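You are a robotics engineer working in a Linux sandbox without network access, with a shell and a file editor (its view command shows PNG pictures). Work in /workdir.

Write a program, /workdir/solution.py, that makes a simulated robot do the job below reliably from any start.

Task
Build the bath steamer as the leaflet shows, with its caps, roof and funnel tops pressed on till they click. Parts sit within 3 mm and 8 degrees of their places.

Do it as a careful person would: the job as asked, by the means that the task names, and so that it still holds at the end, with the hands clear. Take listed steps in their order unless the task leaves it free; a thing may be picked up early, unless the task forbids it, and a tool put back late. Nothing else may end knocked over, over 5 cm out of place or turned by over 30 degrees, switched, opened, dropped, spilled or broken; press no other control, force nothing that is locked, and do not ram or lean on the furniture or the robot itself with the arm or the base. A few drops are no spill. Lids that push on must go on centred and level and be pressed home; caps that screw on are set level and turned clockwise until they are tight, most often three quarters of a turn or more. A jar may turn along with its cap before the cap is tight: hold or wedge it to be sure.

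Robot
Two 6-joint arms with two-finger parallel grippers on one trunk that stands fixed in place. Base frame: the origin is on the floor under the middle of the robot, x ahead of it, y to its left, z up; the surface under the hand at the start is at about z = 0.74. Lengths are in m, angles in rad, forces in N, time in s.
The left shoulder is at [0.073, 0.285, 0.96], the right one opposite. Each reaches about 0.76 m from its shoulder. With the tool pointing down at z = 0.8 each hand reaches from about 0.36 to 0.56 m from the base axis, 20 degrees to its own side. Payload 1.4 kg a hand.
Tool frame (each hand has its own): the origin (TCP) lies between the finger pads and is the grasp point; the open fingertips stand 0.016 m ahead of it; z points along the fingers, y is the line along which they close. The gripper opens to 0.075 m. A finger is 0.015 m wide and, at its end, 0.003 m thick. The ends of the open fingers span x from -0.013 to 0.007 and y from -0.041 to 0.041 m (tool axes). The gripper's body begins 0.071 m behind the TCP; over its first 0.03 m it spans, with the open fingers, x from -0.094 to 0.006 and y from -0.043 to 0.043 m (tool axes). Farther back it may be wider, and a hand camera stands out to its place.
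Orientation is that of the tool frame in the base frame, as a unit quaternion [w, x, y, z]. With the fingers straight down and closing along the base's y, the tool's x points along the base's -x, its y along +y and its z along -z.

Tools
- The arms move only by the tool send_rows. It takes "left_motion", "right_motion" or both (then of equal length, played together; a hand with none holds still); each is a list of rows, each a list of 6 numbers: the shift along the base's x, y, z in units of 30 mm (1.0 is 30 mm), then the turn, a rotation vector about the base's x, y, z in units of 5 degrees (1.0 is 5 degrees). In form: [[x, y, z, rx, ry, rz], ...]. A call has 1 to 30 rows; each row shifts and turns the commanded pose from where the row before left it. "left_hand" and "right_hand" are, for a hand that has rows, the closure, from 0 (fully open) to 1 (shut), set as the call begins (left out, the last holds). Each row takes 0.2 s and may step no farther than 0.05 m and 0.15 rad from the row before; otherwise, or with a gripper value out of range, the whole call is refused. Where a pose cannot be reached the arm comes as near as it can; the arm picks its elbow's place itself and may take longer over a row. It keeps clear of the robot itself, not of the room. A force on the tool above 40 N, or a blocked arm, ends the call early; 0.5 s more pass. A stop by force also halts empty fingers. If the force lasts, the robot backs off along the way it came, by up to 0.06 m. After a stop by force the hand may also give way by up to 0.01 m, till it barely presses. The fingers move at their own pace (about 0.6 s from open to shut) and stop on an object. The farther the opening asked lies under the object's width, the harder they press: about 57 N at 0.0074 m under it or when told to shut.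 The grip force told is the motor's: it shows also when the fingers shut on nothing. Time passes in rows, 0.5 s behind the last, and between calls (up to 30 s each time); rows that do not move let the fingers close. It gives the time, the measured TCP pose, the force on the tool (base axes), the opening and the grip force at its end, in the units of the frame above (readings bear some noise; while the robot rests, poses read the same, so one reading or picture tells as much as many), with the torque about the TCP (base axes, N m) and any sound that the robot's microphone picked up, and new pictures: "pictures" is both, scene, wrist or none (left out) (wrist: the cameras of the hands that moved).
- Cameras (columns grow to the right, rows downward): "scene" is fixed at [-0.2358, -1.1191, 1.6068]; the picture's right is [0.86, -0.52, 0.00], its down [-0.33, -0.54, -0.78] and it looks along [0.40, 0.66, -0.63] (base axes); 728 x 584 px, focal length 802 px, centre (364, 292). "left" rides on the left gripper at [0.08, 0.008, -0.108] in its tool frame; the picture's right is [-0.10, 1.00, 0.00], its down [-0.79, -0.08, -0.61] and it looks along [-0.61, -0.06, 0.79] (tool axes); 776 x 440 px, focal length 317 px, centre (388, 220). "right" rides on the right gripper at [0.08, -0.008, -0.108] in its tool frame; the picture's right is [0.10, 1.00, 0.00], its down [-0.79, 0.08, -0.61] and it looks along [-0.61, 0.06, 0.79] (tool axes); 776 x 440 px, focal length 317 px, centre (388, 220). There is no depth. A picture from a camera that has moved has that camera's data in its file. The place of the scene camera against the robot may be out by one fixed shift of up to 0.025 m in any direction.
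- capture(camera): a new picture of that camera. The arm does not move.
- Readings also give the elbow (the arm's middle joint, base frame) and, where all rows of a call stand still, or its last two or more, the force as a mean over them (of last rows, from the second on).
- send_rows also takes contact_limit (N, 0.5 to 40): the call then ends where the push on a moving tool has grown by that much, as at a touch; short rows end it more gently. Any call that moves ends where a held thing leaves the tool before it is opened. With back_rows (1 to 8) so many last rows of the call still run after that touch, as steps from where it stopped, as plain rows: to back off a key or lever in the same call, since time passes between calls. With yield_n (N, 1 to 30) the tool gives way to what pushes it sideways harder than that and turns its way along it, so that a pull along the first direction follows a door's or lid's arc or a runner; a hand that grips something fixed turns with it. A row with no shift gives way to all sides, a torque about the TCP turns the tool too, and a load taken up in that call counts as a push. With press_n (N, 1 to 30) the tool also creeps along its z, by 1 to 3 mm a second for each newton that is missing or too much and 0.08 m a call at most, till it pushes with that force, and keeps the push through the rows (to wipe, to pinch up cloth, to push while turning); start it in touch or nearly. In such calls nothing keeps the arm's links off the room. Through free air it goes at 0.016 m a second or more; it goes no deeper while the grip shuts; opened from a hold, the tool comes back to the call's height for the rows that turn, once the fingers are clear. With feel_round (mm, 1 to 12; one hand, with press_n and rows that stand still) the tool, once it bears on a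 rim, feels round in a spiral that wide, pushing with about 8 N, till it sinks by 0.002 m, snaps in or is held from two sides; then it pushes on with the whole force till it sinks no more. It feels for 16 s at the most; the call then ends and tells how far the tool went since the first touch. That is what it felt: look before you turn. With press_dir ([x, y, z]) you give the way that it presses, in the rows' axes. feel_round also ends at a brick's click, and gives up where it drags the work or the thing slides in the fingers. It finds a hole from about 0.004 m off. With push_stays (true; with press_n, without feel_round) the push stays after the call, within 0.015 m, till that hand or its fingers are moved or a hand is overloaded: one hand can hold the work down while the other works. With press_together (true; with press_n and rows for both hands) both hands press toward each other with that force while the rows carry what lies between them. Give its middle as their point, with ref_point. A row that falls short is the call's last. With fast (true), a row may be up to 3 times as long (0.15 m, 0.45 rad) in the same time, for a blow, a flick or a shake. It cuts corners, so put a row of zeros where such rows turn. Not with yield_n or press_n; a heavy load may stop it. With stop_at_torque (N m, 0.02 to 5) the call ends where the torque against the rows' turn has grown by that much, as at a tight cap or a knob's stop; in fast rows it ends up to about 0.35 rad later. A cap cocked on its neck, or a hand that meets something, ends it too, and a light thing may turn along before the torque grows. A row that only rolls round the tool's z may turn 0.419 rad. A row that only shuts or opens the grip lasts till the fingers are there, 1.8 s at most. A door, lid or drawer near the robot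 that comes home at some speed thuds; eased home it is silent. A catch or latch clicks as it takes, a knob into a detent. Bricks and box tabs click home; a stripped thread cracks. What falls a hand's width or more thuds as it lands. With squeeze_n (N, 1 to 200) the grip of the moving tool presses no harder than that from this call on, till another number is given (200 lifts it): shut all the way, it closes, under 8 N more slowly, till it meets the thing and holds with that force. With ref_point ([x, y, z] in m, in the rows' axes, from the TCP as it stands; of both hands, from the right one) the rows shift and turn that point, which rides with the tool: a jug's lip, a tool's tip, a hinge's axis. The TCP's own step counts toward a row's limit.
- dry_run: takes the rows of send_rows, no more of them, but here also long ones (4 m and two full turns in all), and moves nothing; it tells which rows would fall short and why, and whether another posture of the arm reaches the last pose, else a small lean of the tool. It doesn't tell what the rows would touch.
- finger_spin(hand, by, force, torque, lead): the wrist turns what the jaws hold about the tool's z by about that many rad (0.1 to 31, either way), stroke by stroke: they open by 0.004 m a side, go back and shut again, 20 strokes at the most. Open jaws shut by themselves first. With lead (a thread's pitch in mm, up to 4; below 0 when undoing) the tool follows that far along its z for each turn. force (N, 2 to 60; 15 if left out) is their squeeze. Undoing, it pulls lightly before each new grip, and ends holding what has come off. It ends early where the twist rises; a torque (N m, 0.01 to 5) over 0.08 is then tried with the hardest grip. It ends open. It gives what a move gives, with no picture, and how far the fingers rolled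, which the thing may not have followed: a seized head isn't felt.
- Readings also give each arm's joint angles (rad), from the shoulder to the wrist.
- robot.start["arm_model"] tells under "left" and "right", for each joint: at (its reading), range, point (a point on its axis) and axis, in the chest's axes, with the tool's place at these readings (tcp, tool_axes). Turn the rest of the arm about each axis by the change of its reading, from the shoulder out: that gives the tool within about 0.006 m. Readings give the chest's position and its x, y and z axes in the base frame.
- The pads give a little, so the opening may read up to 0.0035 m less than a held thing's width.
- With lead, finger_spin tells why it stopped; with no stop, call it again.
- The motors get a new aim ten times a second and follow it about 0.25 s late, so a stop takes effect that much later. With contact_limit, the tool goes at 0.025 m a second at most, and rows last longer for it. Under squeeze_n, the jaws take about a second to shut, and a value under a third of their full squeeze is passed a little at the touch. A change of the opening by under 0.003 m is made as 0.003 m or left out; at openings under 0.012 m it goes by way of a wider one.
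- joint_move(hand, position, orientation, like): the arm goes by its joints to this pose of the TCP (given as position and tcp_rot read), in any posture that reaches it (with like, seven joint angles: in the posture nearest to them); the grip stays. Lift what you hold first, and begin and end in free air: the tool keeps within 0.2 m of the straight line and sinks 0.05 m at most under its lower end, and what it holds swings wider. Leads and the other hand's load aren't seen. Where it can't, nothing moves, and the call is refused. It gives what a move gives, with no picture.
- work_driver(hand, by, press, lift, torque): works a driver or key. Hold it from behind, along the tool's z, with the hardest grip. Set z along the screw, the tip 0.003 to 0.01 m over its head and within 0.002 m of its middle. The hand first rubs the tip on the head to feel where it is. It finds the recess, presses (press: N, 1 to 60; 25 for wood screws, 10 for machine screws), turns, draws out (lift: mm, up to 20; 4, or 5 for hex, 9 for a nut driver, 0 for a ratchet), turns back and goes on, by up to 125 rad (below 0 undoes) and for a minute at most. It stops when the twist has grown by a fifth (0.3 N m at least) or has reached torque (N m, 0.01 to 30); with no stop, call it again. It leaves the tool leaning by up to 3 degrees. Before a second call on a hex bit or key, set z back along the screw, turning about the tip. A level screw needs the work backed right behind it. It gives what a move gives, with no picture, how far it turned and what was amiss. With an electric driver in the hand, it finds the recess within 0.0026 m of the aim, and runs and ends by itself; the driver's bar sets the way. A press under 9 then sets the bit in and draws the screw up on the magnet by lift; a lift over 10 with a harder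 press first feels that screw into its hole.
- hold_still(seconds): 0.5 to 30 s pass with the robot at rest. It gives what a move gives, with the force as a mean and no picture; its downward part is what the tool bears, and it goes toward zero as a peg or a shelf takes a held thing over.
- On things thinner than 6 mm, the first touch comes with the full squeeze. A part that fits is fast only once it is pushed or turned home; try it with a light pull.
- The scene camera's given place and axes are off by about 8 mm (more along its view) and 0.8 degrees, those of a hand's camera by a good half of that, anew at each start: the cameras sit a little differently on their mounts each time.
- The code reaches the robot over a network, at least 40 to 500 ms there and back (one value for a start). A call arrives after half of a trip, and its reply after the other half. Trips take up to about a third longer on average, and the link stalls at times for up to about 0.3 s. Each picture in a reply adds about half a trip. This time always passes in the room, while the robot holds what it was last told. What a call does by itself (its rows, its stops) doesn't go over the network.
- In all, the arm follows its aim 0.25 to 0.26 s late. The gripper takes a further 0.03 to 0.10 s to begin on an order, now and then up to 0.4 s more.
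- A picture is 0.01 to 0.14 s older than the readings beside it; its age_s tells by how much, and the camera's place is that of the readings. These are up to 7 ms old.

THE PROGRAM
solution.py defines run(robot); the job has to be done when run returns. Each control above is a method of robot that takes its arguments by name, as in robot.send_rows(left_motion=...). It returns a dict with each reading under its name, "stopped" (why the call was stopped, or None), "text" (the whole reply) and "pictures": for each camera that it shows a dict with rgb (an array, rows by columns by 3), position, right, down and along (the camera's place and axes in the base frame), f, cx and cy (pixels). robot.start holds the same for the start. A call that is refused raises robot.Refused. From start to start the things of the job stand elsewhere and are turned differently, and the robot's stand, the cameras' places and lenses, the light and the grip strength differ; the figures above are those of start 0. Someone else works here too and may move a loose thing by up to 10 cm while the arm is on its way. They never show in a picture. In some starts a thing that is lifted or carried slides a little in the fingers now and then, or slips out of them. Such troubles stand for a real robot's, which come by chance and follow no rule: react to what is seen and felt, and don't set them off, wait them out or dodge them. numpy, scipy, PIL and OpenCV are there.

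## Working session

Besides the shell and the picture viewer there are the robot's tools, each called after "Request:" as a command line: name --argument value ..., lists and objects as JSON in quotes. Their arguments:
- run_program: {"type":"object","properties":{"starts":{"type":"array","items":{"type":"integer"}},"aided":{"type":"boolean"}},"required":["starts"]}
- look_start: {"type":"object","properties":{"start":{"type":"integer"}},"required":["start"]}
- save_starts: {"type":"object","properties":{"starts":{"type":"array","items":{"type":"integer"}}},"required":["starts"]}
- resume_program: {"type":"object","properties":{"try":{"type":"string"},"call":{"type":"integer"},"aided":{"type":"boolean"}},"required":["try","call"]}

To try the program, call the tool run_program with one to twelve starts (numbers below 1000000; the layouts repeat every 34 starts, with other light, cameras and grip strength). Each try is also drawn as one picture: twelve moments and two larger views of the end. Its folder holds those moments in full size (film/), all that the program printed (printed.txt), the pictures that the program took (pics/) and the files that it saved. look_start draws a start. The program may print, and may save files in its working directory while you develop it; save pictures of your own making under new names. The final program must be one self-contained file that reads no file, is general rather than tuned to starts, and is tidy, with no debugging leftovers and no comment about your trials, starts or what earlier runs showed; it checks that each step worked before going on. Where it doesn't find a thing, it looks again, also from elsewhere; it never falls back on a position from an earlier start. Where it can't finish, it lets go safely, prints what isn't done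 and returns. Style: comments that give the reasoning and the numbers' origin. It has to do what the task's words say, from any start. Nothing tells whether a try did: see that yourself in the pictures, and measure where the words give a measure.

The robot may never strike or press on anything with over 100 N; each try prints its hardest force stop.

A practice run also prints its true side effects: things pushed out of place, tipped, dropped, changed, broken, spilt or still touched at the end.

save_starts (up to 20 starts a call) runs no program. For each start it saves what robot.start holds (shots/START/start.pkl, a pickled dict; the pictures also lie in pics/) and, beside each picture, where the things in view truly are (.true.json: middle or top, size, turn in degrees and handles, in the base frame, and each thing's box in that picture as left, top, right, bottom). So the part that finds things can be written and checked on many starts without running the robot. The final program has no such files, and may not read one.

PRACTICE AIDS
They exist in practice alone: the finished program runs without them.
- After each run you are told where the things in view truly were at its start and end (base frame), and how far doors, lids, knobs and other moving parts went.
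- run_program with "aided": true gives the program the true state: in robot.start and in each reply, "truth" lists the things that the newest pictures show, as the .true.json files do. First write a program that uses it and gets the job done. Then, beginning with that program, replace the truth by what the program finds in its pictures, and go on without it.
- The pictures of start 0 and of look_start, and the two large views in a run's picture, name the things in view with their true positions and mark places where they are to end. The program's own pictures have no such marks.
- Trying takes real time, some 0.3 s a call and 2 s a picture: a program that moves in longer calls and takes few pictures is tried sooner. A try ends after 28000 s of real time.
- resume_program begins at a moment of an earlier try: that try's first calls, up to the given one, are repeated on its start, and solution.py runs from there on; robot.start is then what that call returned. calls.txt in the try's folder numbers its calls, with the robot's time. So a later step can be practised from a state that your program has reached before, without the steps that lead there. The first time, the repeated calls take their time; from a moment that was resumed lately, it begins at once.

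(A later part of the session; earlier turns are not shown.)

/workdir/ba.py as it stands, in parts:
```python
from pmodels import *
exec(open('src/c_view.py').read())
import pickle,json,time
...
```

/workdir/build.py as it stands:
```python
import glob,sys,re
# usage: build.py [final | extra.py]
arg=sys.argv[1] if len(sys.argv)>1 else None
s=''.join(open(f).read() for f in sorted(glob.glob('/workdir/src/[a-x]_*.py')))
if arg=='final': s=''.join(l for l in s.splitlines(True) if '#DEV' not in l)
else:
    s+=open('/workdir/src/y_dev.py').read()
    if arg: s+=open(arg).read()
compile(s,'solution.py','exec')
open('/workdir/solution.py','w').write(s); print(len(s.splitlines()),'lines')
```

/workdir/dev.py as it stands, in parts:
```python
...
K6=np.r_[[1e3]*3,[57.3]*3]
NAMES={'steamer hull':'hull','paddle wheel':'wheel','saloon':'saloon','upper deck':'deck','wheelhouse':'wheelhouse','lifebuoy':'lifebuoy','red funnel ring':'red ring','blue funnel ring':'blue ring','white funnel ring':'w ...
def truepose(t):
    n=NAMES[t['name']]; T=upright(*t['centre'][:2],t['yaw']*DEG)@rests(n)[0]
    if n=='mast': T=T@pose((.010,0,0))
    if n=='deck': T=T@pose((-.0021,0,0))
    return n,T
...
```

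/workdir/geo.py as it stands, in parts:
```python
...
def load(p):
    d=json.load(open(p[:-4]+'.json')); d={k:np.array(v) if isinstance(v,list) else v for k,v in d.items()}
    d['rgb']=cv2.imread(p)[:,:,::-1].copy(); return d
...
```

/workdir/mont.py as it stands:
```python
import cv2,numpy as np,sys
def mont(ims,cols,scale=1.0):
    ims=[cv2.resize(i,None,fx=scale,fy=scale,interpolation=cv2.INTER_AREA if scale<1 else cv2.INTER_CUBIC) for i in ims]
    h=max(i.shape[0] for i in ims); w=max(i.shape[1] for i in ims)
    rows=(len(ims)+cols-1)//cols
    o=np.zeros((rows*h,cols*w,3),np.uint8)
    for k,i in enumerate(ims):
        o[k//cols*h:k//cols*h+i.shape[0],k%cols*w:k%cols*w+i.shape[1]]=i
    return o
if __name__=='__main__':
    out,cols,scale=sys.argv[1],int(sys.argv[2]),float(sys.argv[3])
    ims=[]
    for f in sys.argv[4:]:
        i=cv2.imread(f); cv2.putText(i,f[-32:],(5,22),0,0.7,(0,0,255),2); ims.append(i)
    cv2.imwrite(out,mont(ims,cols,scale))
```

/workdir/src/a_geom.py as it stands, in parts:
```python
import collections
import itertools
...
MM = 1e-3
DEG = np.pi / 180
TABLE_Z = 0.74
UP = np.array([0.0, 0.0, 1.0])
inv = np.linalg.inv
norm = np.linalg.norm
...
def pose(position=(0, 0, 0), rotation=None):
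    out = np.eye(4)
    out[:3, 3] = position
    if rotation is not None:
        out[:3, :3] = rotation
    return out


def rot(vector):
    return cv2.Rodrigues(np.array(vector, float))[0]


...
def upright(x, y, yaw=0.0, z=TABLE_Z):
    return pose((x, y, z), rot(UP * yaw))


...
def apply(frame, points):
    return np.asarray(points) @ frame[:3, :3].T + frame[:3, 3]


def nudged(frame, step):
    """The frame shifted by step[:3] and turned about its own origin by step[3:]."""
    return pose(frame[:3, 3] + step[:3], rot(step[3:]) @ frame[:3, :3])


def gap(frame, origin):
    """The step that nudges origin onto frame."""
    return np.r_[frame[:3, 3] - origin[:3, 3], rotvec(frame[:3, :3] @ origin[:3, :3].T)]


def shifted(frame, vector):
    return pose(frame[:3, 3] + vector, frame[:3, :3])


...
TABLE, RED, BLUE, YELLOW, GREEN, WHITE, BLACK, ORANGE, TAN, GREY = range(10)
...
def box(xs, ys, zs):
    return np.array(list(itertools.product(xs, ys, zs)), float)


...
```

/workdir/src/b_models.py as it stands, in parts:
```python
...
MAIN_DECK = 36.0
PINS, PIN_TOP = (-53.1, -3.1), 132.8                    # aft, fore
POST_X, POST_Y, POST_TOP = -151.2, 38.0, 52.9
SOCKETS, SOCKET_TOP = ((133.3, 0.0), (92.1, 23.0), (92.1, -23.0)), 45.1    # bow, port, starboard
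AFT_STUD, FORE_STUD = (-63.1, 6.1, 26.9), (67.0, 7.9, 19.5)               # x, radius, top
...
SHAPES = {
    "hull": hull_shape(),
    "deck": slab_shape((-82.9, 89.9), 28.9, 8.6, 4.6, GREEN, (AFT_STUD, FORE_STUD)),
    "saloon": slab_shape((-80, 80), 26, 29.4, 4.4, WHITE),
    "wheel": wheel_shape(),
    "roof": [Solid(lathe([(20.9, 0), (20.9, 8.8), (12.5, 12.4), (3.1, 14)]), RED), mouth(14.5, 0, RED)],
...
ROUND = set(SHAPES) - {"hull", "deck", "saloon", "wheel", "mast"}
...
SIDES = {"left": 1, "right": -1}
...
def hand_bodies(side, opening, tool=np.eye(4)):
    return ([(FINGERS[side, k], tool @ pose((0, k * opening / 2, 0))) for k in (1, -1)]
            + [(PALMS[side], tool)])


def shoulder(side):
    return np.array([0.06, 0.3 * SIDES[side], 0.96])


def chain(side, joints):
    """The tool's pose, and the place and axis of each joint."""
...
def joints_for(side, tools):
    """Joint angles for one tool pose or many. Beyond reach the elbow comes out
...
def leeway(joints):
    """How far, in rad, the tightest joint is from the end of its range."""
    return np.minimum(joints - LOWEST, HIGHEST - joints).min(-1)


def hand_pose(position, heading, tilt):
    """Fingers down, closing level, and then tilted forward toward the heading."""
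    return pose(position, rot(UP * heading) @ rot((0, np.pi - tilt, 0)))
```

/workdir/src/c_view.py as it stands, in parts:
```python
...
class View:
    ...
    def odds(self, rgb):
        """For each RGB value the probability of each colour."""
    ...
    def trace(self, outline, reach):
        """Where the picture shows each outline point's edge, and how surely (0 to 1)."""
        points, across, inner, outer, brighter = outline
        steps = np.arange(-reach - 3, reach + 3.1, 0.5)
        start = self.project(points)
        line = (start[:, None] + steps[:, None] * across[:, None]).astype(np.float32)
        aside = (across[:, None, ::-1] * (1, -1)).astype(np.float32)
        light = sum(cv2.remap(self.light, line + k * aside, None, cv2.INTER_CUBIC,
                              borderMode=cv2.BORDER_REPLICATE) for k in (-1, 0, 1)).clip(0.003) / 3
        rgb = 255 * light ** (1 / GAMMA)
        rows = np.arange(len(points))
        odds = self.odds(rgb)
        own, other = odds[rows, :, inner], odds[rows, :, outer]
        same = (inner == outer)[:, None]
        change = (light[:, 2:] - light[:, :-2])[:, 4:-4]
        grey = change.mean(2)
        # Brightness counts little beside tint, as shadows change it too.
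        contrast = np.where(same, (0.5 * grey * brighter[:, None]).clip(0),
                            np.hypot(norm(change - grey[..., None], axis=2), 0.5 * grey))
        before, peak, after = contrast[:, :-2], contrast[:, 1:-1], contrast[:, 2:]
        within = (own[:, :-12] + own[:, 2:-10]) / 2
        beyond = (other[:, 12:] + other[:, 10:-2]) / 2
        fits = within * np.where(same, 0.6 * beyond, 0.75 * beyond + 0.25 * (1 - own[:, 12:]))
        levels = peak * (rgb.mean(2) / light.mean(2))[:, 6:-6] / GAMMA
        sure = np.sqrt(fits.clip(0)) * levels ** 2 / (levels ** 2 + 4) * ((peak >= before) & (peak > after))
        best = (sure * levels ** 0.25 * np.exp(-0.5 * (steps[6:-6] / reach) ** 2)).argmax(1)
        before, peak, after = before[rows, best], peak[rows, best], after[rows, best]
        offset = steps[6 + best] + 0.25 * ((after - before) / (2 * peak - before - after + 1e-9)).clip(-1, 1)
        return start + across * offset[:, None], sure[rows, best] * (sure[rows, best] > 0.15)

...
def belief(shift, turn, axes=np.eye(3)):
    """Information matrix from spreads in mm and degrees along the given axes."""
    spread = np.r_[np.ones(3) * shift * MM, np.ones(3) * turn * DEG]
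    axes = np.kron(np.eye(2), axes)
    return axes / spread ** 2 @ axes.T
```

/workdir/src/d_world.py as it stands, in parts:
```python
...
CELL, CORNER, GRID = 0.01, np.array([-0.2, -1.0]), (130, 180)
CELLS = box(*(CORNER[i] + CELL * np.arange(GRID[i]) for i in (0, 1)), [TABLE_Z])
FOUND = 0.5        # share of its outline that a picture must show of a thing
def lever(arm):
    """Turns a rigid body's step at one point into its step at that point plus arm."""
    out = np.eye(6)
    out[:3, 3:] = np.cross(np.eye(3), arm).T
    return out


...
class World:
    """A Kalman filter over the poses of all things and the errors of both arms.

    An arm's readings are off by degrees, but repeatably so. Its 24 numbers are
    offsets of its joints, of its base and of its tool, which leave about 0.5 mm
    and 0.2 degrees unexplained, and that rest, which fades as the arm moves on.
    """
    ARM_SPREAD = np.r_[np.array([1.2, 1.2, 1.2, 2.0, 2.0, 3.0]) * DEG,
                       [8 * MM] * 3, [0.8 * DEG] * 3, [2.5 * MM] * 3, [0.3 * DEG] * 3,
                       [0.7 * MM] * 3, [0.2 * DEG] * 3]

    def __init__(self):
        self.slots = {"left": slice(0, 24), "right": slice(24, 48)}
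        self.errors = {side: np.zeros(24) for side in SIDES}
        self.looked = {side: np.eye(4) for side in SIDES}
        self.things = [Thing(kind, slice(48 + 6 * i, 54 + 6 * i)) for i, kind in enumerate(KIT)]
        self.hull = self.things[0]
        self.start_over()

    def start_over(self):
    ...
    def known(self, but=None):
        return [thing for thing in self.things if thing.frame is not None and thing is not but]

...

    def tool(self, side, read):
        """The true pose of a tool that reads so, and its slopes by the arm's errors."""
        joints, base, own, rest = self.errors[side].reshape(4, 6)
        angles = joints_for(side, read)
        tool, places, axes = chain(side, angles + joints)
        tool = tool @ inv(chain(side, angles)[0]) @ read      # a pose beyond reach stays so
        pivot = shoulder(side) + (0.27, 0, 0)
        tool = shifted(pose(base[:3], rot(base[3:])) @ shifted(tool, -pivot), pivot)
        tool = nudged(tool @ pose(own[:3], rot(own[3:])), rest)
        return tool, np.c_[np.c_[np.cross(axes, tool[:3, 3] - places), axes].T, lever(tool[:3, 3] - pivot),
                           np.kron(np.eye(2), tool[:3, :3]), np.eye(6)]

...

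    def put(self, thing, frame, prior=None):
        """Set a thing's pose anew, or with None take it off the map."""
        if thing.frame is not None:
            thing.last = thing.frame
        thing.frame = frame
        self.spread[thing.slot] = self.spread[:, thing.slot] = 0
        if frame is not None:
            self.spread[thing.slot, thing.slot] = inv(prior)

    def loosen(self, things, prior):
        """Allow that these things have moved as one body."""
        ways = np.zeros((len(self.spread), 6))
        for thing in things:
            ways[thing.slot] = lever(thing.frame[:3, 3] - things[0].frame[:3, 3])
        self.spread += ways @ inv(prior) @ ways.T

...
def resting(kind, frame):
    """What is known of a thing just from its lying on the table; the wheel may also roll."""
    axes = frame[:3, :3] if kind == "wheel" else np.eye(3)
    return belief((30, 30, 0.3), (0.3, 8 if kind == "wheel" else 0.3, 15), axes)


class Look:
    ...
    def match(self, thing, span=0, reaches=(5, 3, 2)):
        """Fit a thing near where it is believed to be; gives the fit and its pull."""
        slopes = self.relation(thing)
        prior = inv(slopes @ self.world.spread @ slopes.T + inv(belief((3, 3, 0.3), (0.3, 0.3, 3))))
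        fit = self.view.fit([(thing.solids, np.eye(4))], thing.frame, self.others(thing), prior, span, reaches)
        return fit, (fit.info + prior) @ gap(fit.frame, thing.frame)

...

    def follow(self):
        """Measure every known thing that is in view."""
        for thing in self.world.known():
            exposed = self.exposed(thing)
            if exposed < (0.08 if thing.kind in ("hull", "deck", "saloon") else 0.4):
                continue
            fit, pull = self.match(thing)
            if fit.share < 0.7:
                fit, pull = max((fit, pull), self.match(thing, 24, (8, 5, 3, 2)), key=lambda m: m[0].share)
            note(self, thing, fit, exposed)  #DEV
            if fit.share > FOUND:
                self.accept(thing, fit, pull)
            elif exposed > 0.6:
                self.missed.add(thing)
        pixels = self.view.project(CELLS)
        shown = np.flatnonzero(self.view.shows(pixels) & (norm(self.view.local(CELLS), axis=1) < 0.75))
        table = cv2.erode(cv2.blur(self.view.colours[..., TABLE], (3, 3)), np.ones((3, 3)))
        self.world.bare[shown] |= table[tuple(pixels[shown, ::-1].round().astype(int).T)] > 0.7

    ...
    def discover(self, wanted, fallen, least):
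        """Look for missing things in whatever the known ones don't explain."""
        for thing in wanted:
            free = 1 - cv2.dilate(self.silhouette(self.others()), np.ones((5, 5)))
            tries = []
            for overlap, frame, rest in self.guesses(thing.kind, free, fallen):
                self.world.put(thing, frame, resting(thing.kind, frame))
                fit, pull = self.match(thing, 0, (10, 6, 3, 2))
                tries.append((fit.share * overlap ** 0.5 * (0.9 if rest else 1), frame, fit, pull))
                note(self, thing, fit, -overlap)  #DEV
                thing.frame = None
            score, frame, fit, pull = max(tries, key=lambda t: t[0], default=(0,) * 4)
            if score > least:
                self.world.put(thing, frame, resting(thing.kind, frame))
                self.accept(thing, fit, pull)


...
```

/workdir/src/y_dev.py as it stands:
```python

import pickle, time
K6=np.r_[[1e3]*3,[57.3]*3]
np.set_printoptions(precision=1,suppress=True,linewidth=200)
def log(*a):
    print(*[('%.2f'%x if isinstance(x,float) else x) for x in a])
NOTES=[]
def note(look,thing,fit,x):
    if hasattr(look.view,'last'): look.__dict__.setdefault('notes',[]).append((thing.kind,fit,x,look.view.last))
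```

View /workdir/v/a.png

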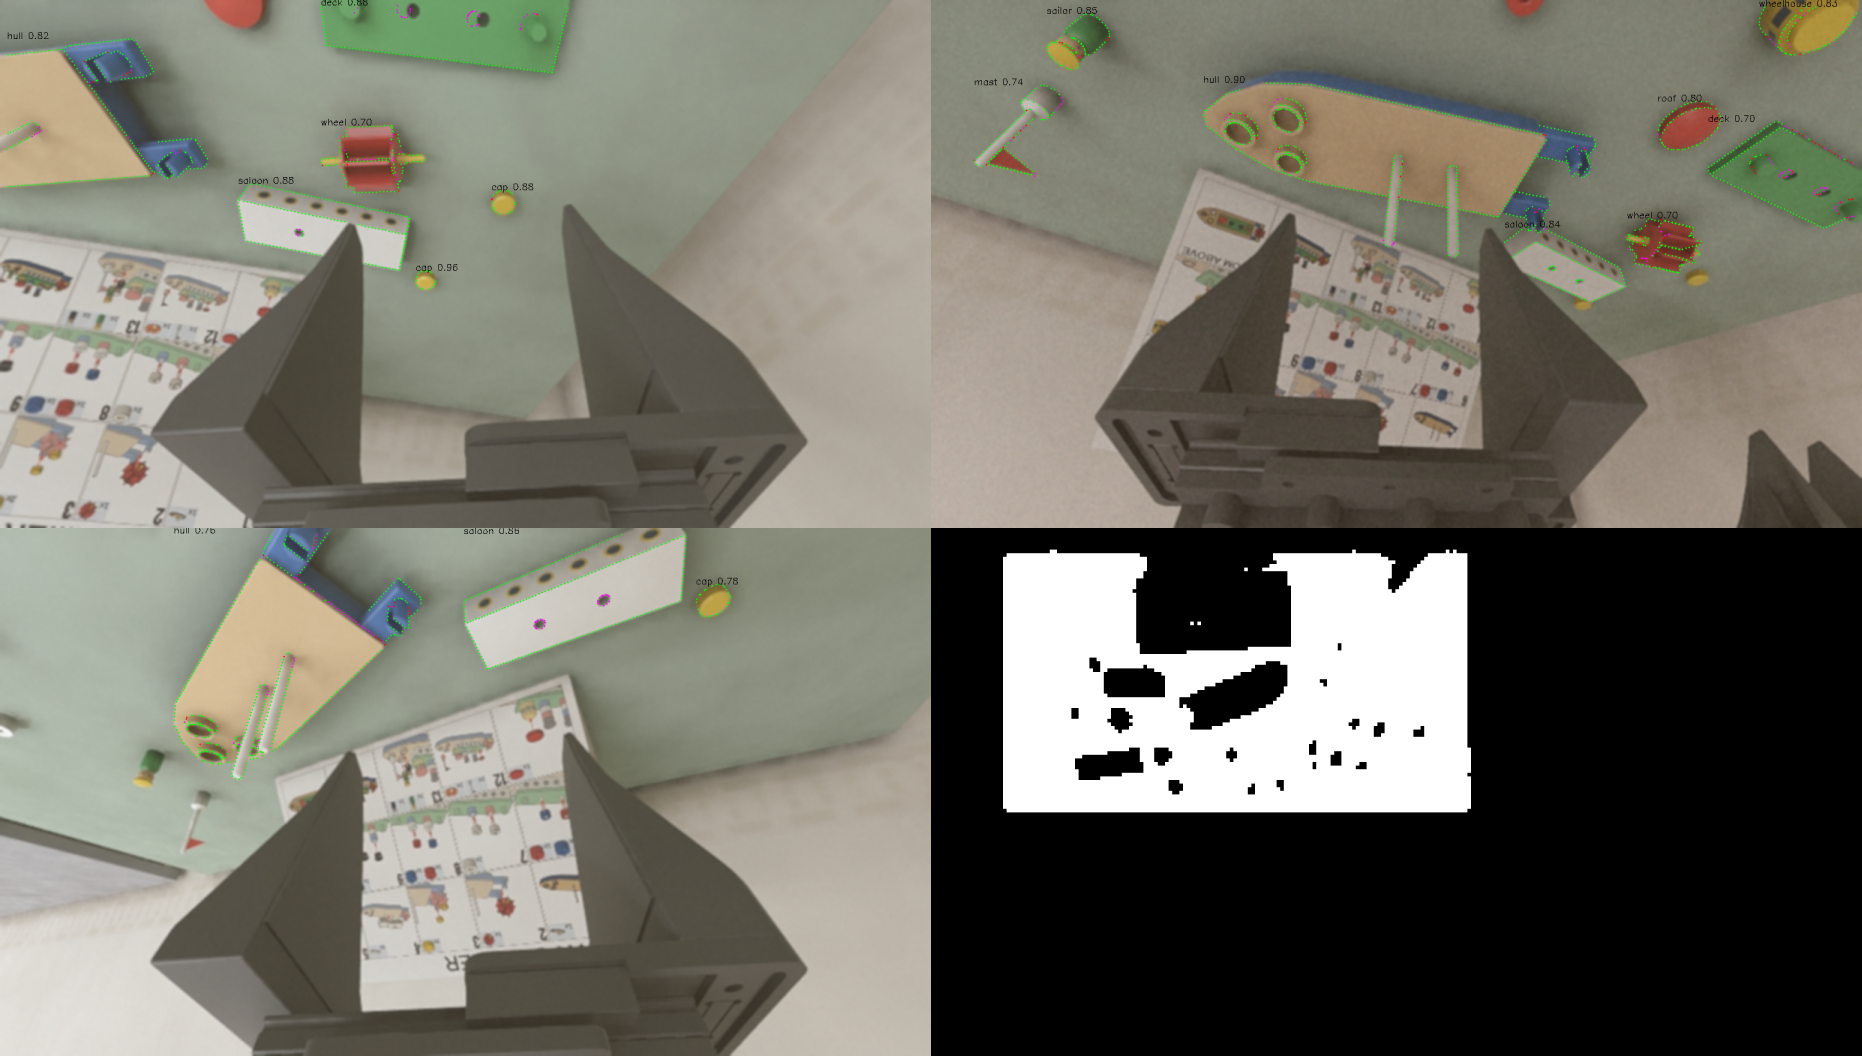

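```bash
cd /workdir && python3 - <<'E'
s=open('src/c_view.py').read()
s=s.replace('''        odds = self.odds(rgb)
        own, other''','''        odds = self.odds(rgb)
        odds[..., ORANGE] += odds[..., WHITE]      # the lifebuoy has white bands
        own, other''')
s=s.replace('''fits = within * np.where(same, 0.6 * beyond, 0.75 * beyond + 0.25 * (1 - own[:, 12:]))''','''fits = np.where(same, 0.6 * beyond * within.clip(0.4), within * (0.75 * beyond + 0.25 * (1 - own[:, 12:])))''')
open('src/c_view.py','w').write(s)
s=open('src/d_world.py').read()
a=s.index("    def tool(self"); b=s.index("    def put(")
s=s[:a]+'''    def offsets(self, side):
        """An arm's errors as joint angles, a pose before the arm and a pose behind it."""
        joints, base, own, rest = self.errors[side].reshape(4, 6)
        pivot = pose(shoulder(side) + self.PIVOT)
        return joints, nudged(pivot, base) @ inv(pivot), nudged(pose(), own + rest)

    def tool(self, side, read):
        """The true pose of a tool that reads so, and its slopes by the arm's errors."""
        joints, before, behind = self.offsets(side)
        tool, places, axes = chain(side, joints_for(side, read) + joints)
        own = np.kron(np.eye(2), tool[:3, :3])
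        return before @ tool @ behind, np.c_[np.c_[np.cross(axes, tool[:3, 3] - places), axes].T,
                                             lever(tool[:3, 3] - shoulder(side) - self.PIVOT), own, own]

    def joints(self, side, tools):
        """What the joints read when the tool truly has these poses."""
        joints, before, behind = self.offsets(side)
        return joints_for(side, inv(before) @ tools @ inv(behind)) - joints

    def reading(self, side, tool):
        return chain(side, self.joints(side, tool))[0]

'''+s[b:]
s=s.replace('''[0.7 * MM] * 3, [0.2 * DEG] * 3]
''','''[0.7 * MM] * 3, [0.2 * DEG] * 3]
    PIVOT = (0.27, 0.0, 0.0)       # from the shoulder to where the readings err least
''')
s=s.replace('''            note(self, thing, fit, exposed)  #DEV
''','''            if thing.kind == "deck" and not thing.seat:
                fit, pull = self.either_way(thing, fit, pull)
            note(self, thing, fit, exposed)  #DEV
''')
s=s.replace('''    def follow(self):''','''    def either_way(self, deck, fit, pull):
        """Only holes and studs tell the deck's ends apart, so each picture may overrule the last."""
        frame = deck.frame
        deck.frame = frame @ upright(2 * deck.solids[0].centre[0], 0, np.pi, 0)
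        turned = self.match(deck)
        if turned[0].count > 1.05 * fit.count + 5 and turned[0].share > FOUND:
            self.world.loosen([deck], belief((1, 1, 0.1), (0.1, 0.1, 0.5)))
            log("deck turned", fit.count, turned[0].count)  #DEV
            return turned
        deck.frame = frame
        return fit, pull

    def follow(self):''')
s=s.replace("key=lambda t: t[0], default=(0,) * 4)","key=lambda t: t[0] * t[2].count ** 0.3, default=(0,) * 4)")
open('src/d_world.py','w').write(s)
E
cat > src/e_plan.py <<'E'


# ---------------------------------------------------------------- the leaflet's steps

# parent: what the part sits on; at: where, in mm; entry: how far above that it
# is just clear of its pin or socket; click: whether it is a push fit.
Seat = collections.namedtuple("Seat", "kind parent at entry click", defaults=(False,))
MIDSHIPS, UPPER_DECK, RING = sum(PINS) / 2, MAIN_DECK + 29.4 + 8.6, 15.8


def on_pin(kind, x, z, click=False):
    return Seat(kind, "hull", (x, 0, z), PIN_TOP - z, click)


STEPS = [
    Seat("wheel", "hull", (POST_X, 0, 38.0), 17.7),
    *(Seat("cap", "hull", (POST_X, y, POST_TOP - 9.5), 9.5, True) for y in (POST_Y, -POST_Y)),
    on_pin("saloon", MIDSHIPS, MAIN_DECK),
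    on_pin("deck", MIDSHIPS, MAIN_DECK + 29.4),
    *(on_pin(colour + " ring", x, UPPER_DECK + level * RING)
      for level, colours in enumerate((("red", "blue"), ("white", "white"), ("blue", "red")))
      for colour, x in zip(colours, PINS)),
    *(on_pin("funnel top", x, UPPER_DECK + 3 * RING, True) for x in PINS),
    Seat("wheelhouse", "deck", (FORE_STUD[0], 0, 8.6), FORE_STUD[2] - 8.6),
    Seat("roof", "wheelhouse", (0, 0, 27.7), 6.6, True),
    Seat("mast", "hull", (*SOCKETS[0], MAIN_DECK), SOCKET_TOP - MAIN_DECK),
    Seat("lifebuoy", "deck", (AFT_STUD[0], 0, 8.6), AFT_STUD[2] - 8.6),
    Seat("sailor", "hull", (*SOCKETS[1], MAIN_DECK), SOCKET_TOP - MAIN_DECK),
    Seat("captain", "hull", (*SOCKETS[2], MAIN_DECK), SOCKET_TOP - MAIN_DECK)]


# ---------------------------------------------------------------- ways to hold things

Grip = collections.namedtuple("Grip", "frame width cost")       # frame: the tool's, in the part's
HEEL = np.array([4.8, 0.0, 15.6]) * MM      # the fingertips' corner that is lowest when they tilt forward
TILTS = np.array([0, 8, 15, 22, 28, 34, 40, 45, 50, -8, -16]) * DEG
# Round parts: diameter, height of the fingertips over the foot, and how unwelcome
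# that hold is. The tips stay 2 mm over the table and 3 mm over a socket's rim.
WAISTS = {"roof": [(41.8, 2, 0)], "wheelhouse": [(36, 8, 0), (36, 16, 0.5)], "lifebuoy": [(31.4, 1.5, 0)],
          "funnel top": [(28.8, 4, 0)], "cap": [(22.6, 2, 0)], "mast": [(19.6, 13, 0), (19.6, 17, 0.5), (6.4, 35, 1)],
          **{kind: [(19.4, 12, 0), (19.4, 17, 0.5), (18.8, 33, 2)] for kind in ("sailor", "captain")},
          **{colour + " ring": [(24.6, 3, 0)] for colour in ("red", "blue", "white")}}


def pinch(point, heading, tilt):
    """The tool with its lowest corner at a point's height and the upright line
    through that point well within the pads, whose tips are 11 mm wide."""
    tool = hand_pose(point, heading, tilt)
    back = 5.5 * MM * np.clip(1 - tilt / (60 * DEG), 0, 1) * np.array([np.cos(heading), np.sin(heading), 0])
    return shifted(tool, UP * 11 * MM * max(-np.sin(tilt), 0) - back - tool[:3, :3] @ HEEL)


def turns(count, axis=UP):
    return np.array([pose(rotation=rot(np.multiply(axis, 2 * np.pi * k / count))) for k in range(count)])


@functools.lru_cache(None)
def grips(kind):
    if kind == "wheel":     # by its side discs, with the tips 2 mm clear of the hub
        return [Grip(hand_pose((-0.7 * MM, 0, 22 * MM), 0, 0), 44.2 * MM, 0)]
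    if kind in ("saloon", "deck"):      # the saloon high up, or the pins would meet the palm
        width, height = (52, 17) if kind == "saloon" else (57.8, 2)
        return [Grip(pinch(np.array([x, 0, height]) * MM, heading, tilt), width * MM, (x / 45) ** 2)
                for x in (0, -25, 25, -50, 50, -70, 70) for tilt in TILTS
                for heading in ((0,) if kind == "saloon" else (0, np.pi))]
    every = [Grip(pinch(UP * height * MM, heading, tilt), width * MM, cost) for width, height, cost in WAISTS[kind]
             for tilt in TILTS for heading in np.arange(0, 360 if kind == "mast" else 1, 15) * DEG]
    return [grip for grip in every if all(
        distance(hand_bodies(side, grip.width + 2 * MM, grip.frame), cloud(kind)) > 0 for side in SIDES)]


@functools.lru_cache(None)
def likenesses(kind):
    """The turns that leave a part looking the same."""
    if kind == "wheel":
        return (turns(2)[:, None] @ turns(60, (0, 1, 0))).reshape(-1, 4, 4)
    return turns(36 if kind in ROUND else 2 if kind == "saloon" else 1)


@functools.lru_cache(None)
def cloud(kind):
    """Points 3 to 4 mm apart on a part's edges and upper faces."""
    solids = [solid for solid in SHAPES[kind] if not solid.hollow]
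    points = [np.linspace(*ends, 2 + int(norm(ends[1] - ends[0]) / (4 * MM)))
              for solid in solids for ends in solid.corners[solid.edges]]
    for solid in solids:
        low, high = solid.corners.min(0), solid.corners.max(0)
        top = box(*(np.arange(low[i], high[i], 4 * MM) for i in (0, 1)), [high[2]])
        points.append(top[(top @ solid.planes[:, :3].T + solid.planes[:, 3]).max(1) < 1e-5])
    points = np.concatenate(points)
    return points[np.unique((points / (2 * MM)).round(), axis=0, return_index=True)[1]]


def distance(bodies, points, far=0.03):
    """How near the bodies come to the points; below 0 if they overlap."""
    for solids, frame in bodies:
        local = apply(inv(frame), points)
        for solid in solids:
            near = local[np.einsum("ij,ij->i", *2 * [local - solid.centre]) < (solid.radius + max(far, 0)) ** 2]
            far = (near @ solid.planes[:, :3].T + solid.planes[:, 3]).max(1).min(initial=far)
    return far


# ---------------------------------------------------------------- planning

def polar(side, swing, radius, twist=0.0, tilt=0.0, z=0.97):
    """A tool pose by its bearing and distance from the shoulder; angles in degrees."""
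    x, y = shoulder(side)[:2] + radius * np.array([np.cos(swing * DEG), np.sin(swing * DEG)])
    return hand_pose((x, y, z), (swing + twist) * DEG, tilt * DEG)


# An idle arm waits drawn in; the left one can't swing out, as a wall is there.
PARKED = {"left": polar("left", 8, 0.15), "right": polar("right", -60, 0.19)}
Plan = collections.namedtuple("Plan", "cost side grip pick place")
NO_PLAN = Plan(np.inf, *[None] * 4)
WIDE, LOOSE = 14 * MM, 5 * MM       # how much wider than a part the fingers take it, and let it go


def cell_of(points):
    return tuple(((points[..., :2] - CORNER) / CELL).round().astype(int).clip(0, np.subtract(GRID, 1)).T)


class Room:
    """What a hand has to keep clear of, less the thing that it is to move."""

    def __init__(self, world, but=None):
        self.world = world
        clouds = {thing: apply(thing.frame, cloud(thing.kind)) for thing in world.known()}
        self.points = np.concatenate([np.zeros((0, 3))] + [clouds[thing] for thing in world.known(but)])
        table = cv2.morphologyEx(np.uint8(world.bare.reshape(GRID)), cv2.MORPH_OPEN, np.ones((3, 3)))
        for points in clouds.values():
            table[cell_of(points)] = 1
        self.table = cv2.morphologyEx(table, cv2.MORPH_CLOSE, np.ones((13, 13)))
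        # Where no table was seen, there is the wall on the left and, ahead, the
        # leaflet, which leans back by 23 degrees and is 0.28 m high.
        x, y = CELLS[:, :2].T.reshape(2, *GRID)
        beyond = CELL * cv2.distanceTransform(np.uint8((self.table == 0) & (x > 0.53)), cv2.DIST_L2, 5)
        ahead = CELL * np.cumsum(beyond > 0, 0)
        self.heights = TABLE_Z + np.minimum(ahead / np.tan(23 * DEG), 0.29) * (beyond > 0)
        self.heights[y > y[self.table > 0].max(initial=0.40)] = 2.0
        self.heights[(x < 0.135) & (abs(y) < 0.435)] = 0.90        # the robot's own shelf

    def clearance(self, side, tool, opening, load=()):
        """How far the hand and its load are from other things; -1 if they meet the room."""
        _, places, axes = chain(side, joints_for(side, tool))
        motor = places[4] - 0.07 * SIDES[side] * axes[4] * np.sign(-SIDES[side] * axes[4] @ (places[4] - places[0] + UP))
        bodies = hand_bodies(side, opening, tool)
        corners = np.concatenate([apply(frame, solid.corners) for solids, frame in bodies for solid in solids]
                                 + [motor + box(*[(-0.03, 0.03)] * 3)])
        floor = self.heights[cell_of(corners)] + np.where(norm(corners - tool[:3, 3], axis=1) > 0.05, 4 * MM, -3 * MM)
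        idle = PARKED["left" if side == "right" else "right"] @ pose((-0.03, 0, 0))
        idle = (abs(apply(inv(idle), corners)[:, :2]) < (0.14, 0.08)).all(1) & (corners[:, 2] > idle[2, 3] - 0.04)
        if (corners[:, 2] < floor).any() or idle.any():
            return -1.0
        bodies += [(solids, tool @ place) for solids, place in load]
        near = self.points[(abs(self.points - tool[:3, 3]) < 0.2).all(1)]
        return distance(bodies, near)

    def strains(self, side, tools, rise):
        """The cost of each tool pose to the arm, there and that much higher; infinite out of reach."""
        higher = tools.copy()
        higher[..., 2, 3] += rise
        room = np.minimum(*(leeway(self.world.joints(side, t)) for t in (tools, higher)))
        tilt = np.arctan2(-tools[..., 2, 0], -tools[..., 2, 2]) / DEG
        # The more the hand tilts, the flatter its camera looks and the less it tells of depth.
        cost = 4 * (0.3 - room).clip(0) + ((tilt - 5) / 30) ** 2
        return np.where((room > 0.03) & (-38 < tilt) & (tilt < 56) & (abs(tools[..., 2, 1]) < 0.1), cost, np.inf)

    def stance(self, side, tools, strains, opening, limit):
        """The best of these tool poses, now that nearness to other things counts too."""
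        best = (limit, None)
        for i in np.argsort(strains):
            if strains[i] >= best[0]:
                break
            clear = self.clearance(side, tools[i], min(opening, 0.075))
            cost = strains[i] + (max(8 * MM - clear, 0) / (4 * MM)) ** 2
            if clear > 0.5 * MM and cost < best[0]:
                best = (cost, tools[i])
        return best

    def plan(self, kind, start, goal, rise, limit=np.inf):
        """The best arm, grip and tool poses to bring a part from start to goal.
        Either may be None, to ask about the other alone."""
        options = []
        for side in SIDES:
            ends = []
            for frame, lift in ((start, 0.02), (goal, rise)):
                if frame is not None:
                    tools = (frame @ likenesses(kind))[None] @ np.array([grip.frame for grip in grips(kind)])[:, None]
                    ends.append(zip(tools, self.strains(side, tools, lift)))
                else:
                    ends.append([(None, np.zeros(1))] * len(grips(kind)))
            options += [(grip.cost + pick[1].min() + place[1].min(), side, grip, pick, place)
                        for grip, pick, place in zip(grips(kind), *ends)]
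        best = NO_PLAN
        for cost, side, grip, *ends in sorted(options, key=lambda option: option[0]):
            if cost >= limit:
                break
            chosen = []
            for (tools, strains), extra in zip(ends, (WIDE, LOOSE)):
                tool = None
                if tools is not None:
                    cost -= strains.min()
                    own, tool = self.stance(side, tools, strains, grip.width + extra, limit - cost)
                    if tool is None:
                        break
                    cost += own
                chosen.append(tool)
            else:
                best, limit = Plan(cost, side, grip, *chosen), cost
        return best
E
sed -i 's/^import collections$/import collections\nimport functools/' src/a_geom.py
python3 t3.py runs/008_start23 runs/008_start3 | grep -E "shifted|missing|turned"
cat > t4.py <<'E'
from dev import *
for side in SIDES:
    _,pl,ax=chain(side,joints_for(side,polar(side,0,.3))); print(side,ax[4])
def tiltof(T): return round(np.arctan2(-T[2,0],-T[2,2])/DEG)
for s in range(34):
    t0=time.time()
    W=World(); tr={}
    for f in glob.glob(f'shots/{s}/pics/*.true.json'):
        for t in json.load(open(f))['things']: tr[t['name'],tuple(t['centre'])]=t
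    for t in tr.values():
        if t['name'] not in NAMES: continue
        n,T=truepose(t); th=next(x for x in W.things if x.kind==n and x.frame is None); W.put(th,T,resting(n,T))
    W.bare[:]=(CELLS[:,1]<max(.42,max(t.frame[1,3] for t in W.known())+.1))
    out=[]
    for seat in STEPS:
        par=next(x for x in W.things if x.kind==seat.parent); goal=par.frame@pose(np.array(seat.at)*MM)
        c=[x for x in W.things if x.kind==seat.kind and not x.seat]; th=c[0]
        R=Room(W,th); rise=(seat.entry+8)*MM
        p=R.plan(seat.kind,th.frame,goal,rise)
        if p.cost>4:
            a=R.plan(seat.kind,th.frame,None,0) if th.frame is not None else None; b=R.plan(seat.kind,None,goal,rise)
            f=lambda p,T:'?' if p is None else 'X' if p.cost==np.inf else '%.1f%s%d'%(p.cost,p.side[0],tiltof(getattr(p,T)))
            out.append('%s %.1f(%s %s)'%(seat.kind[:7],p.cost,f(a,'pick'),f(b,'place')))
        W.put(th,goal,belief(1,1)); th.seat=seat
    print(s,len(tr),'%.0fs'%(time.time()-t0),'; '.join(out))
E
python3 t4.py
```

```text
hull [-1.2 -1.1  0.1 -0.4]; wheel [-0.3 -0.8  0.1  0.1]; saloon [-1.1 -1.3 -0.1 -0.1]; deck [-1.3  1.4 -0.1  0.3]; wheelhouse [-1.8 -0.6  0.1]; lifebuoy [-1.8 -1.6  0.2]; red ring [-1.7 -1.1  0. ]; blue ring [-1.7 -1.1 -0.2]; white ring [-2.5 -1.9 -0.1]; white ring [-2.1 -0.5  0.2]; blue ring [-2.  -2.2 -0.1]; red ring [-2.2 -1.9 -0.1]; captain [-2.1 -1.2  0. ]; sailor [-1.5 -2.  -0.1]; mast [-1.8 -1.9  0.1 -1. ]; cap [-0.8 -1.4 -0.1]; cap [-0.6 -0.9 -0. ]; missing []
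hull [-6.8  0.5  0.   1.5]; wheel [-11.4   1.    0.    1.3]; saloon [-12.4   4.2   0.1   1. ]; deck [-12.6   0.2  -0.    1.5]; wheelhouse [-10.1  -2.7   0. ]; lifebuoy [-5.7 -3.1  0.2]; red ring [-1.   0.9 -0. ]; blue ring [-3.1 -0.6 -0. ]; white ring [ 0.5 -0.8  0. ]; white ring [ 0.3 -3.8  0.1]; blue ring [-7.9 -1.3 -0.2]; red ring [-0.4 -1.4  0.1]; captain [-3.2 -1.   0. ]; sailor [-1.2 -3.2  0.1]; mast [-6.  -2.1 -0.1  0.7]; cap [-9.7 -1.3 -0.1]; cap [-14.7   2.3   0.1]; missing []
left [1. 0. 0.]
right [-1.  0. -0.]
0 16 8s deck inf(0.0l8 0.4r8)
1 16 8s 
2 16 7s cap 4.1(0.0l8 0.6r22); red rin 4.6(1.8r45 1.4r8)
3 16 7s saloon 8.4(1.2l34 0.9r22)
4 16 8s 
5 16 5s wheel inf(0.0l6 X); cap 4.2(? 4.2r50); saloon inf(X 0.6r22)
6 16 7s deck 4.0(0.0l8 0.7r22); red rin 5.6(2.2l45 1.9l22); lifebuo 5.2(1.4l40 2.6l-8)
7 16 7s cap 4.7(1.5l40 1.5r22); saloon inf(3.5l50 0.6r22); white r 5.1(1.9r45 1.4r8); mast inf(0.9r34 0.6r0)
8 16 7s saloon inf(1.8l-16 0.9r22); deck inf(0.0l8 0.7r-8); blue ri 6.5(2.5r50 1.8r15)
9 16 8s 
10 16 3s wheel inf(0.0l6 1.7r6); saloon inf(1.0l34 0.6r22); deck inf(0.0l8 0.7r22); mast inf(0.1r15 4.0l50); sailor 5.6(0.0r8 2.4l45); captain inf(0.0l8 X)
11 16 8s saloon 7.2(5.0r50 0.6r22)
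12 16 8s 
13 16 7s 
14 16 8s 
15 16 6s 
16 16 7s 
17 16 7s 
18 16 7s 
19 16 5s wheel 5.3(3.5l54 1.7l18); saloon inf(X 0.7r22); deck 4.7(0.0l8 0.7r22)
20 16 5s saloon 5.5(3.0l50 0.7r22)
21 16 5s saloon inf(X 0.6r22); deck inf(X 0.5r15); blue ri 4.4(1.8r40 1.5r15); wheelho 4.3(0.0l8 0.1r0)
22 16 5s lifebuo 5.0(0.0r8 2.6l-8)
23 16 3s cap 5.5(1.8l45 2.4l28); saloon inf(X 2.6l50); deck inf(0.0l8 3.0l50); red rin 4.4(0.0r8 3.1l40); blue ri 4.4(0.0r8 3.0r40); white r 4.0(0.0r8 2.7r40); white r 4.0(0.0l8 2.7r40); blue ri 4.0(0.2r15 2.7r40); red rin 4.0(0.0r8 2.7r40); mast inf(X 2.6r45); lifebuo 6.2(0.0r8 3.5l34); sailor inf(0.9r34 X)
24 16 5s saloon 5.0(1.7l40 0.7r22)
25 16 7s wheel inf(0.9l6 1.7r6); saloon 4.8(0.6l28 0.6r22); deck inf(0.0l8 0.4r8); white r 4.0(1.4r40 1.4r8)
26 16 3s wheel inf(0.4l18 1.7r6); saloon inf(3.9l45 0.6r22); deck inf(0.0l8 0.7r22); white r inf(X 2.1r28); mast inf(0.1r15 4.5l50); sailor 5.1(0.1r0 2.5l45); captain inf(0.0r8 X)
27 16 7s saloon 4.8(0.3l22 0.6r22)
28 16 6s 
29 16 4s wheel inf(X 2.9l42); cap 4.5(0.0l8 3.0r34); saloon inf(2.6l50 1.6r28); white r 5.0(1.8r45 1.7r22); wheelho 5.3(2.9r50 0.2r0); sailor inf(X 1.6r8)
30 16 6s 
31 16 7s sailor 9.8(2.2r50 0.7r8)
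32 16 7s saloon 4.6(2.5l45 0.6r22)
33 16 5s cap inf(X 2.4r28); saloon inf(0.8l28 2.1r-16); white r 4.8(2.0r45 1.7r22)
```

```bash
cd /workdir && python3 - <<'E'
s=open('src/e_plan.py').read()
s=s.replace("motor = places[4] - 0.07 * SIDES[side] * axes[4] * np.sign(-SIDES[side] * axes[4] @ (places[4] - places[0] + UP))","motor = places[4] + 0.07 * SIDES[side] * axes[4]      # the fifth joint's, which juts out ahead")
open('src/e_plan.py','w').write(s)
E
cat > x_stick.py <<'E'

def run(robot):
    L=[]; s='right'
    rd=lambda r:pose(r[s+'_position'],Rotation.from_quat(np.roll(r[s+'_tcp_rot'],-1)).as_matrix())
    cmd=[rd(robot.start)]
    def send(P,tag,**k):
        rows=np.array([gap(b,a) for a,b in zip(cmd+P,P)]); cmd[0]=P[-1]
        r=robot.send_rows(right_motion=(rows/np.repeat([.03,5*DEG],3)).tolist(),**k); assert not r['stopped'],r['stopped']
        L.append((tag,P[-1],rd(r),np.delete(r['right_joint angles'],2),r['right_force'],r['clock'])); return r
    def go(T,n=14): send([chain(s,q)[0] for q in np.linspace(joints_for(s,cmd[0]),joints_for(s,T),n+1)[1:]]+[T]*2,'go')
    rng=np.random.default_rng(0)
    for T0 in (polar(s,10,.33,20,8,.92),polar(s,-25,.52,0,28,.9)):
        go(T0)
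        for ax in range(3):
            for d in list(np.arange(1,7)*.5)+list(3-np.arange(1,9)*.5): send([shifted(T0,np.eye(3)[ax]*d*MM)],'ramp%d'%ax)
        for i in range(6):
            T=shifted(T0,rng.normal(size=3)*3*MM); send([T],'plain'); send([T]*3,'wait')
        for i in range(6):
            T=shifted(T0,rng.normal(size=3)*3*MM); q=joints_for(s,T)
            send([chain(s,q+a*np.array([1,1,1,3,3,3])*.002)[0] for a in(3,-2.5,2,-1.6,1.2,-.8,.4,0)],'dither')
        for z in (2,4,6,8,10,20,30,20,10,8,6,4,2,0): send([shifted(T0,UP*z*MM)],'z')
    pickle.dump(L,open('log.pkl','wb'))
E
python3 build.py x_stick.py
```

```text
1050 lines
```

Request:
run_program --starts '[1]' --aided true

```text
start 1: the program ran to its end; ended at 150 s after 150 calls; force stops 0; side effects: none; picture: runs/009_start1/film.png
truly, at the start (base frame, m): steamer hull middle [0.399, -0.069, 0.806], turned -92.0 degrees; paddle wheel middle [0.222, 0.067, 0.766], turned 180.0 degrees; saloon middle [0.487, 0.299, 0.755], turned 178.0 degrees; upper deck middle [0.294, 0.31, 0.753], turned 84.0 degrees; wheelhouse middle [0.311, 0.158, 0.757], turned 2.0 degrees; lifebuoy middle [0.514, -0.387, 0.745], turned -38.0 degrees; red funnel ring middle [0.307, -0.174, 0.748], turned 57.0 degrees; blue funnel ring middle [0.491, -0.217, 0.748], turned -94.0 degrees; white funnel ring middle [0.251, -0.217, 0.748], turned 116.0 degrees; white funnel ring middle [0.504, -0.109, 0.748], turned -3.0 degrees; blue funnel ring middle [0.234, -0.052, 0.748], turned -99.0 degrees; red funnel ring middle [0.456, -0.267, 0.748], turned 81.0 degrees; toy captain middle [0.37, -0.282, 0.763], turned -151.0 degrees; toy sailor middle [0.302, -0.005, 0.763], turned -162.0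 degrees; mast middle [0.5, -0.447, 0.788], turned 180.0 degrees; bearing cap middle [0.505, 0.223, 0.746], turned 149.0 degrees
truly, at the end (base frame, m): steamer hull middle [0.399, -0.069, 0.806], turned -92.0 degrees; paddle wheel middle [0.222, 0.067, 0.766], turned 180.0 degrees; saloon middle [0.487, 0.299, 0.755], turned 178.0 degrees; upper deck middle [0.294, 0.31, 0.753], turned 84.0 degrees; wheelhouse middle [0.311, 0.158, 0.757], turned 2.0 degrees; lifebuoy middle [0.514, -0.387, 0.745], turned -38.0 degrees; red funnel ring middle [0.307, -0.174, 0.748], turned 57.0 degrees; blue funnel ring middle [0.491, -0.217, 0.748], turned -94.0 degrees; white funnel ring middle [0.251, -0.217, 0.748], turned 116.0 degrees; white funnel ring middle [0.504, -0.109, 0.748], turned -3.0 degrees; blue funnel ring middle [0.234, -0.052, 0.748], turned -99.0 degrees; red funnel ring middle [0.456, -0.267, 0.748], turned 81.0 degrees; toy captain middle [0.37, -0.282, 0.763], turned -151.0 degrees; toy sailor middle [0.302, -0.005, 0.763], turned -162.0 degrees; mast middle [0.5, -0.447, 0.788], turned 180.0 degrees; bearing cap middle [0.505, 0.223, 0.746], turned 149.0 degrees
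```

```bash
cd /workdir && python3 - <<'E'
from dev import *
L=pickle.load(open(sorted(glob.glob('runs/*_start1/log.pkl'))[-1],'rb'))
import itertools
np.set_printoptions(precision=1,linewidth=250)
for tag,g in itertools.groupby(L,key=lambda l:l[0].replace('wait','plain')):
    g=list(g); print(tag)
    e=np.array([gap(l[2],l[1])*K6 for l in g]); q=np.array([(joints_for('right',l[2])-joints_for('right',l[1]))*1e3 for l in g])
    print(e[:,:3].T if len(g)>1 else e)
    if tag in('plain','z','dither'): print(' q rng',q.min(0),q.max(0),'F',np.min([l[4] for l in g],0),np.max([l[4] for l in g],0))
E
```

```text
go
[[-0.7 -0.2  0.9 -0.2 -0.1 -0.4]]
ramp0
[[-1.1 -0.8 -1.2 -0.1 -0.6  0.1  0.6  1.  -0.3  0.3 -0.5  0.   0.6 -0.4]
 [-0.1 -0.3 -0.3 -0.  -0.  -0.   0.1  0.1 -0.2 -0.2 -0.2  0.1 -0.3 -0.5]
 [ 0.   0.6  0.6  1.   1.1  0.4  0.6  0.5 -0.7 -0.6 -1.5 -1.4 -1.  -1.3]]
ramp1
[[ 0.2  0.3 -0.2 -0.1 -0.1 -0.1  0.2  0.2  0.2  0.3  0.2  0.3  0.3  0.3]
 [-0.9 -1.4 -1.3 -1.6 -2.1 -1.1 -0.7 -0.7 -0.2 -0.1 -0.2  0.1 -0.3  0.2]
 [-0.7 -0.6 -0.2 -0.4 -0.4 -0.1 -0.2 -0.1 -0.1 -0.1  0.1  0.1  0.   0. ]]
ramp2
[[ 1.   1.   1.1  0.7  0.9  0.7  0.8  0.8  0.4 -0.1 -0.2 -0.2 -0.4 -0.5]
 [-0.4 -0.3 -0.3 -0.3 -0.5 -0.4 -0.5 -0.5 -0.2 -0.6 -0.6 -0.6 -0.4 -0.1]
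 [ 0.3 -0.1 -0.6 -0.8 -1.1 -1.3 -0.6 -0.1 -0.2 -0.4  0.1  0.6  0.3  0.1]]
plain
[[-0.5 -0.4 -0.1 -0.1 -0.7 -0.6 -0.4 -0.5 -0.5 -0.6 -0.1 -0.1]
 [-0.3 -0.3 -0.7 -0.7 -1.5 -1.5 -0.7 -0.8 -1.  -1.  -0.3 -0.3]
 [-1.4 -1.3 -0.7 -0.7 -1.  -0.9 -1.5 -1.7 -1.5 -1.6  0.2  0.3]]
 q rng [-1.9 -3.8  2.  -5.6  3.9 -3.9] [ 1.   3.5  6.2 -1.   4.7  6.1] F [-2.3 -0.6 -1.4] [2.1 1.2 0.5]
dither
[[ 0.8 -0.5 -0.5 -1.4 -0.8  0.1]
 [-0.3 -0.6 -0.1 -0.  -0.4 -0. ]
 [-0.4 -1.   0.4  0.5 -0.1  0.7]]
 q rng [-1.4 -5.2 -0.8 -2.2 -0.1 -4.8] [ 1.9  1.8  4.5  1.7  2.3 -0.1] F [-1.9 -1.7 -1.2] [1.7 0.5 0.7]
z
[[-0.2 -0.3  0.2  0.2  0.  -0.7 -0.5 -0.9 -0.7 -0.9 -1.4 -0.6  0.1 -0.6]
 [ 0.3  0.1  0.3 -0.3  0.1  0.3 -0.  -0.3 -0.9 -1.  -0.5 -0.3 -0.7 -0.7]
 [ 0.1 -1.3 -1.3 -1.  -0.6 -1.7 -1.5  0.7  0.9  0.7  0.8  1.   0.9  1.5]]
 q rng [-1.3 -7.5 -1.  -6.8  2.  -2.3] [2.8 1.7 8.3 3.5 4.2 0.7] F [-1.4 -0.7 -1.9] [1.9 1.  1.1]
go
[[ 0.3 -0.4  2.  -0.1  0.1  0.5]]
ramp0
[[ 1.5  1.4  0.9  0.4  1.   1.7  2.3  1.8  0.5  0.9 -0.2 -0.8 -0.3 -0.9]
 [-0.8 -0.4 -0.4 -0.4 -0.9 -0.3 -0.2 -0.6  0.3 -0.4  0.6  0.2  0.2  0.4]
 [ 1.8  1.5  1.4  1.4  1.2  1.7  1.8  1.2 -1.  -1.1 -0.8 -1.  -1.  -1. ]]
ramp1
[[-0.4 -0.3 -0.2 -0.1  0.2 -0.5 -0.5 -0.5 -0.7 -0.9 -1.  -1.  -0.5  0.3]
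 [ 0.8  0.6  0.4 -0.1  0.2  0.1  0.6  0.5  0.5  0.9  0.5  1.   0.5  0.7]
 [-0.2 -0.1 -0.2 -0.2 -0.1 -0.9 -0.9 -0.8 -0.7 -0.4 -0.5 -0.4  0.4  1.1]]
ramp2
[[ 0.5  0.8  1.   1.   1.8  1.5  1.6  1.1  1.1 -0.5 -0.4 -0.4 -0.1 -1.2]
 [ 0.1  0.3 -0.3 -0.3 -0.4 -0.5 -0.2  0.3  0.3  0.8  0.7  0.7  1.   0.9]
 [ 0.6  0.9  0.9  0.4  1.   1.2  1.6  1.2  1.6 -0.8 -0.1  0.4  0.8 -0.9]]
plain
[[ 0.3  0.4  0.4  0.4 -0.7 -0.7 -1.1 -1.2 -0.7 -0.7 -1.7 -1.9]
 [ 0.3  0.2  0.8  0.7  0.6  0.7  0.9  0.9  0.6  0.7  1.2  1.1]
 [-1.5 -1.3  3.3  3.3 -0.1 -0.2 -0.4 -0.5  1.8  1.5 -0.9 -1.2]]
 q rng [ -0.4  -6.9 -12.2   0.9  -5.1  -9.7] [ 1.3  6.4  0.5 16.7 -0.4  0.3] F [-4.5 -1.8 -0.9] [3.5 1.4 1.1]
dither
[[-0.7  0.8  0.8  0.5 -0.   0.5]
 [ 0.3 -0.4  0.4 -0.3 -0.6 -0.5]
 [-0.4  1.8  1.2 -0.2  0.1  1.3]]
 q rng [ -0.1  -1.6 -16.6  -3.9   2.3  -2.6] [ 2.9  6.4  3.1 13.9  5.1 -0. ] F [-3.  -0.2 -0.7] [0.4 1.3 0.8]
z
[[ 0.7  0.4  1.6  1.4  1.   0.8  0.8 -1.1 -1.7 -1.4 -1.3 -0.7 -0.5 -0.4]
 [-0.9 -1.2 -1.1 -1.1 -0.6 -0.  -0.2  0.3  1.5  1.8  0.6  1.4  1.4  0.3]
 [ 1.6  0.5  1.1  0.2 -0.2 -1.9  0.6 -0.9 -1.2 -0.3  0.6  0.8  1.4  2.2]]
 q rng [ -1.6  -0.1 -11.9  -0.4  -1.4  -7.6] [ 3.1  6.4 -1.1 14.8  2.9 -2.4] F [-4.1 -2.3 -1.7] [4.4 1.4 1.5]
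```

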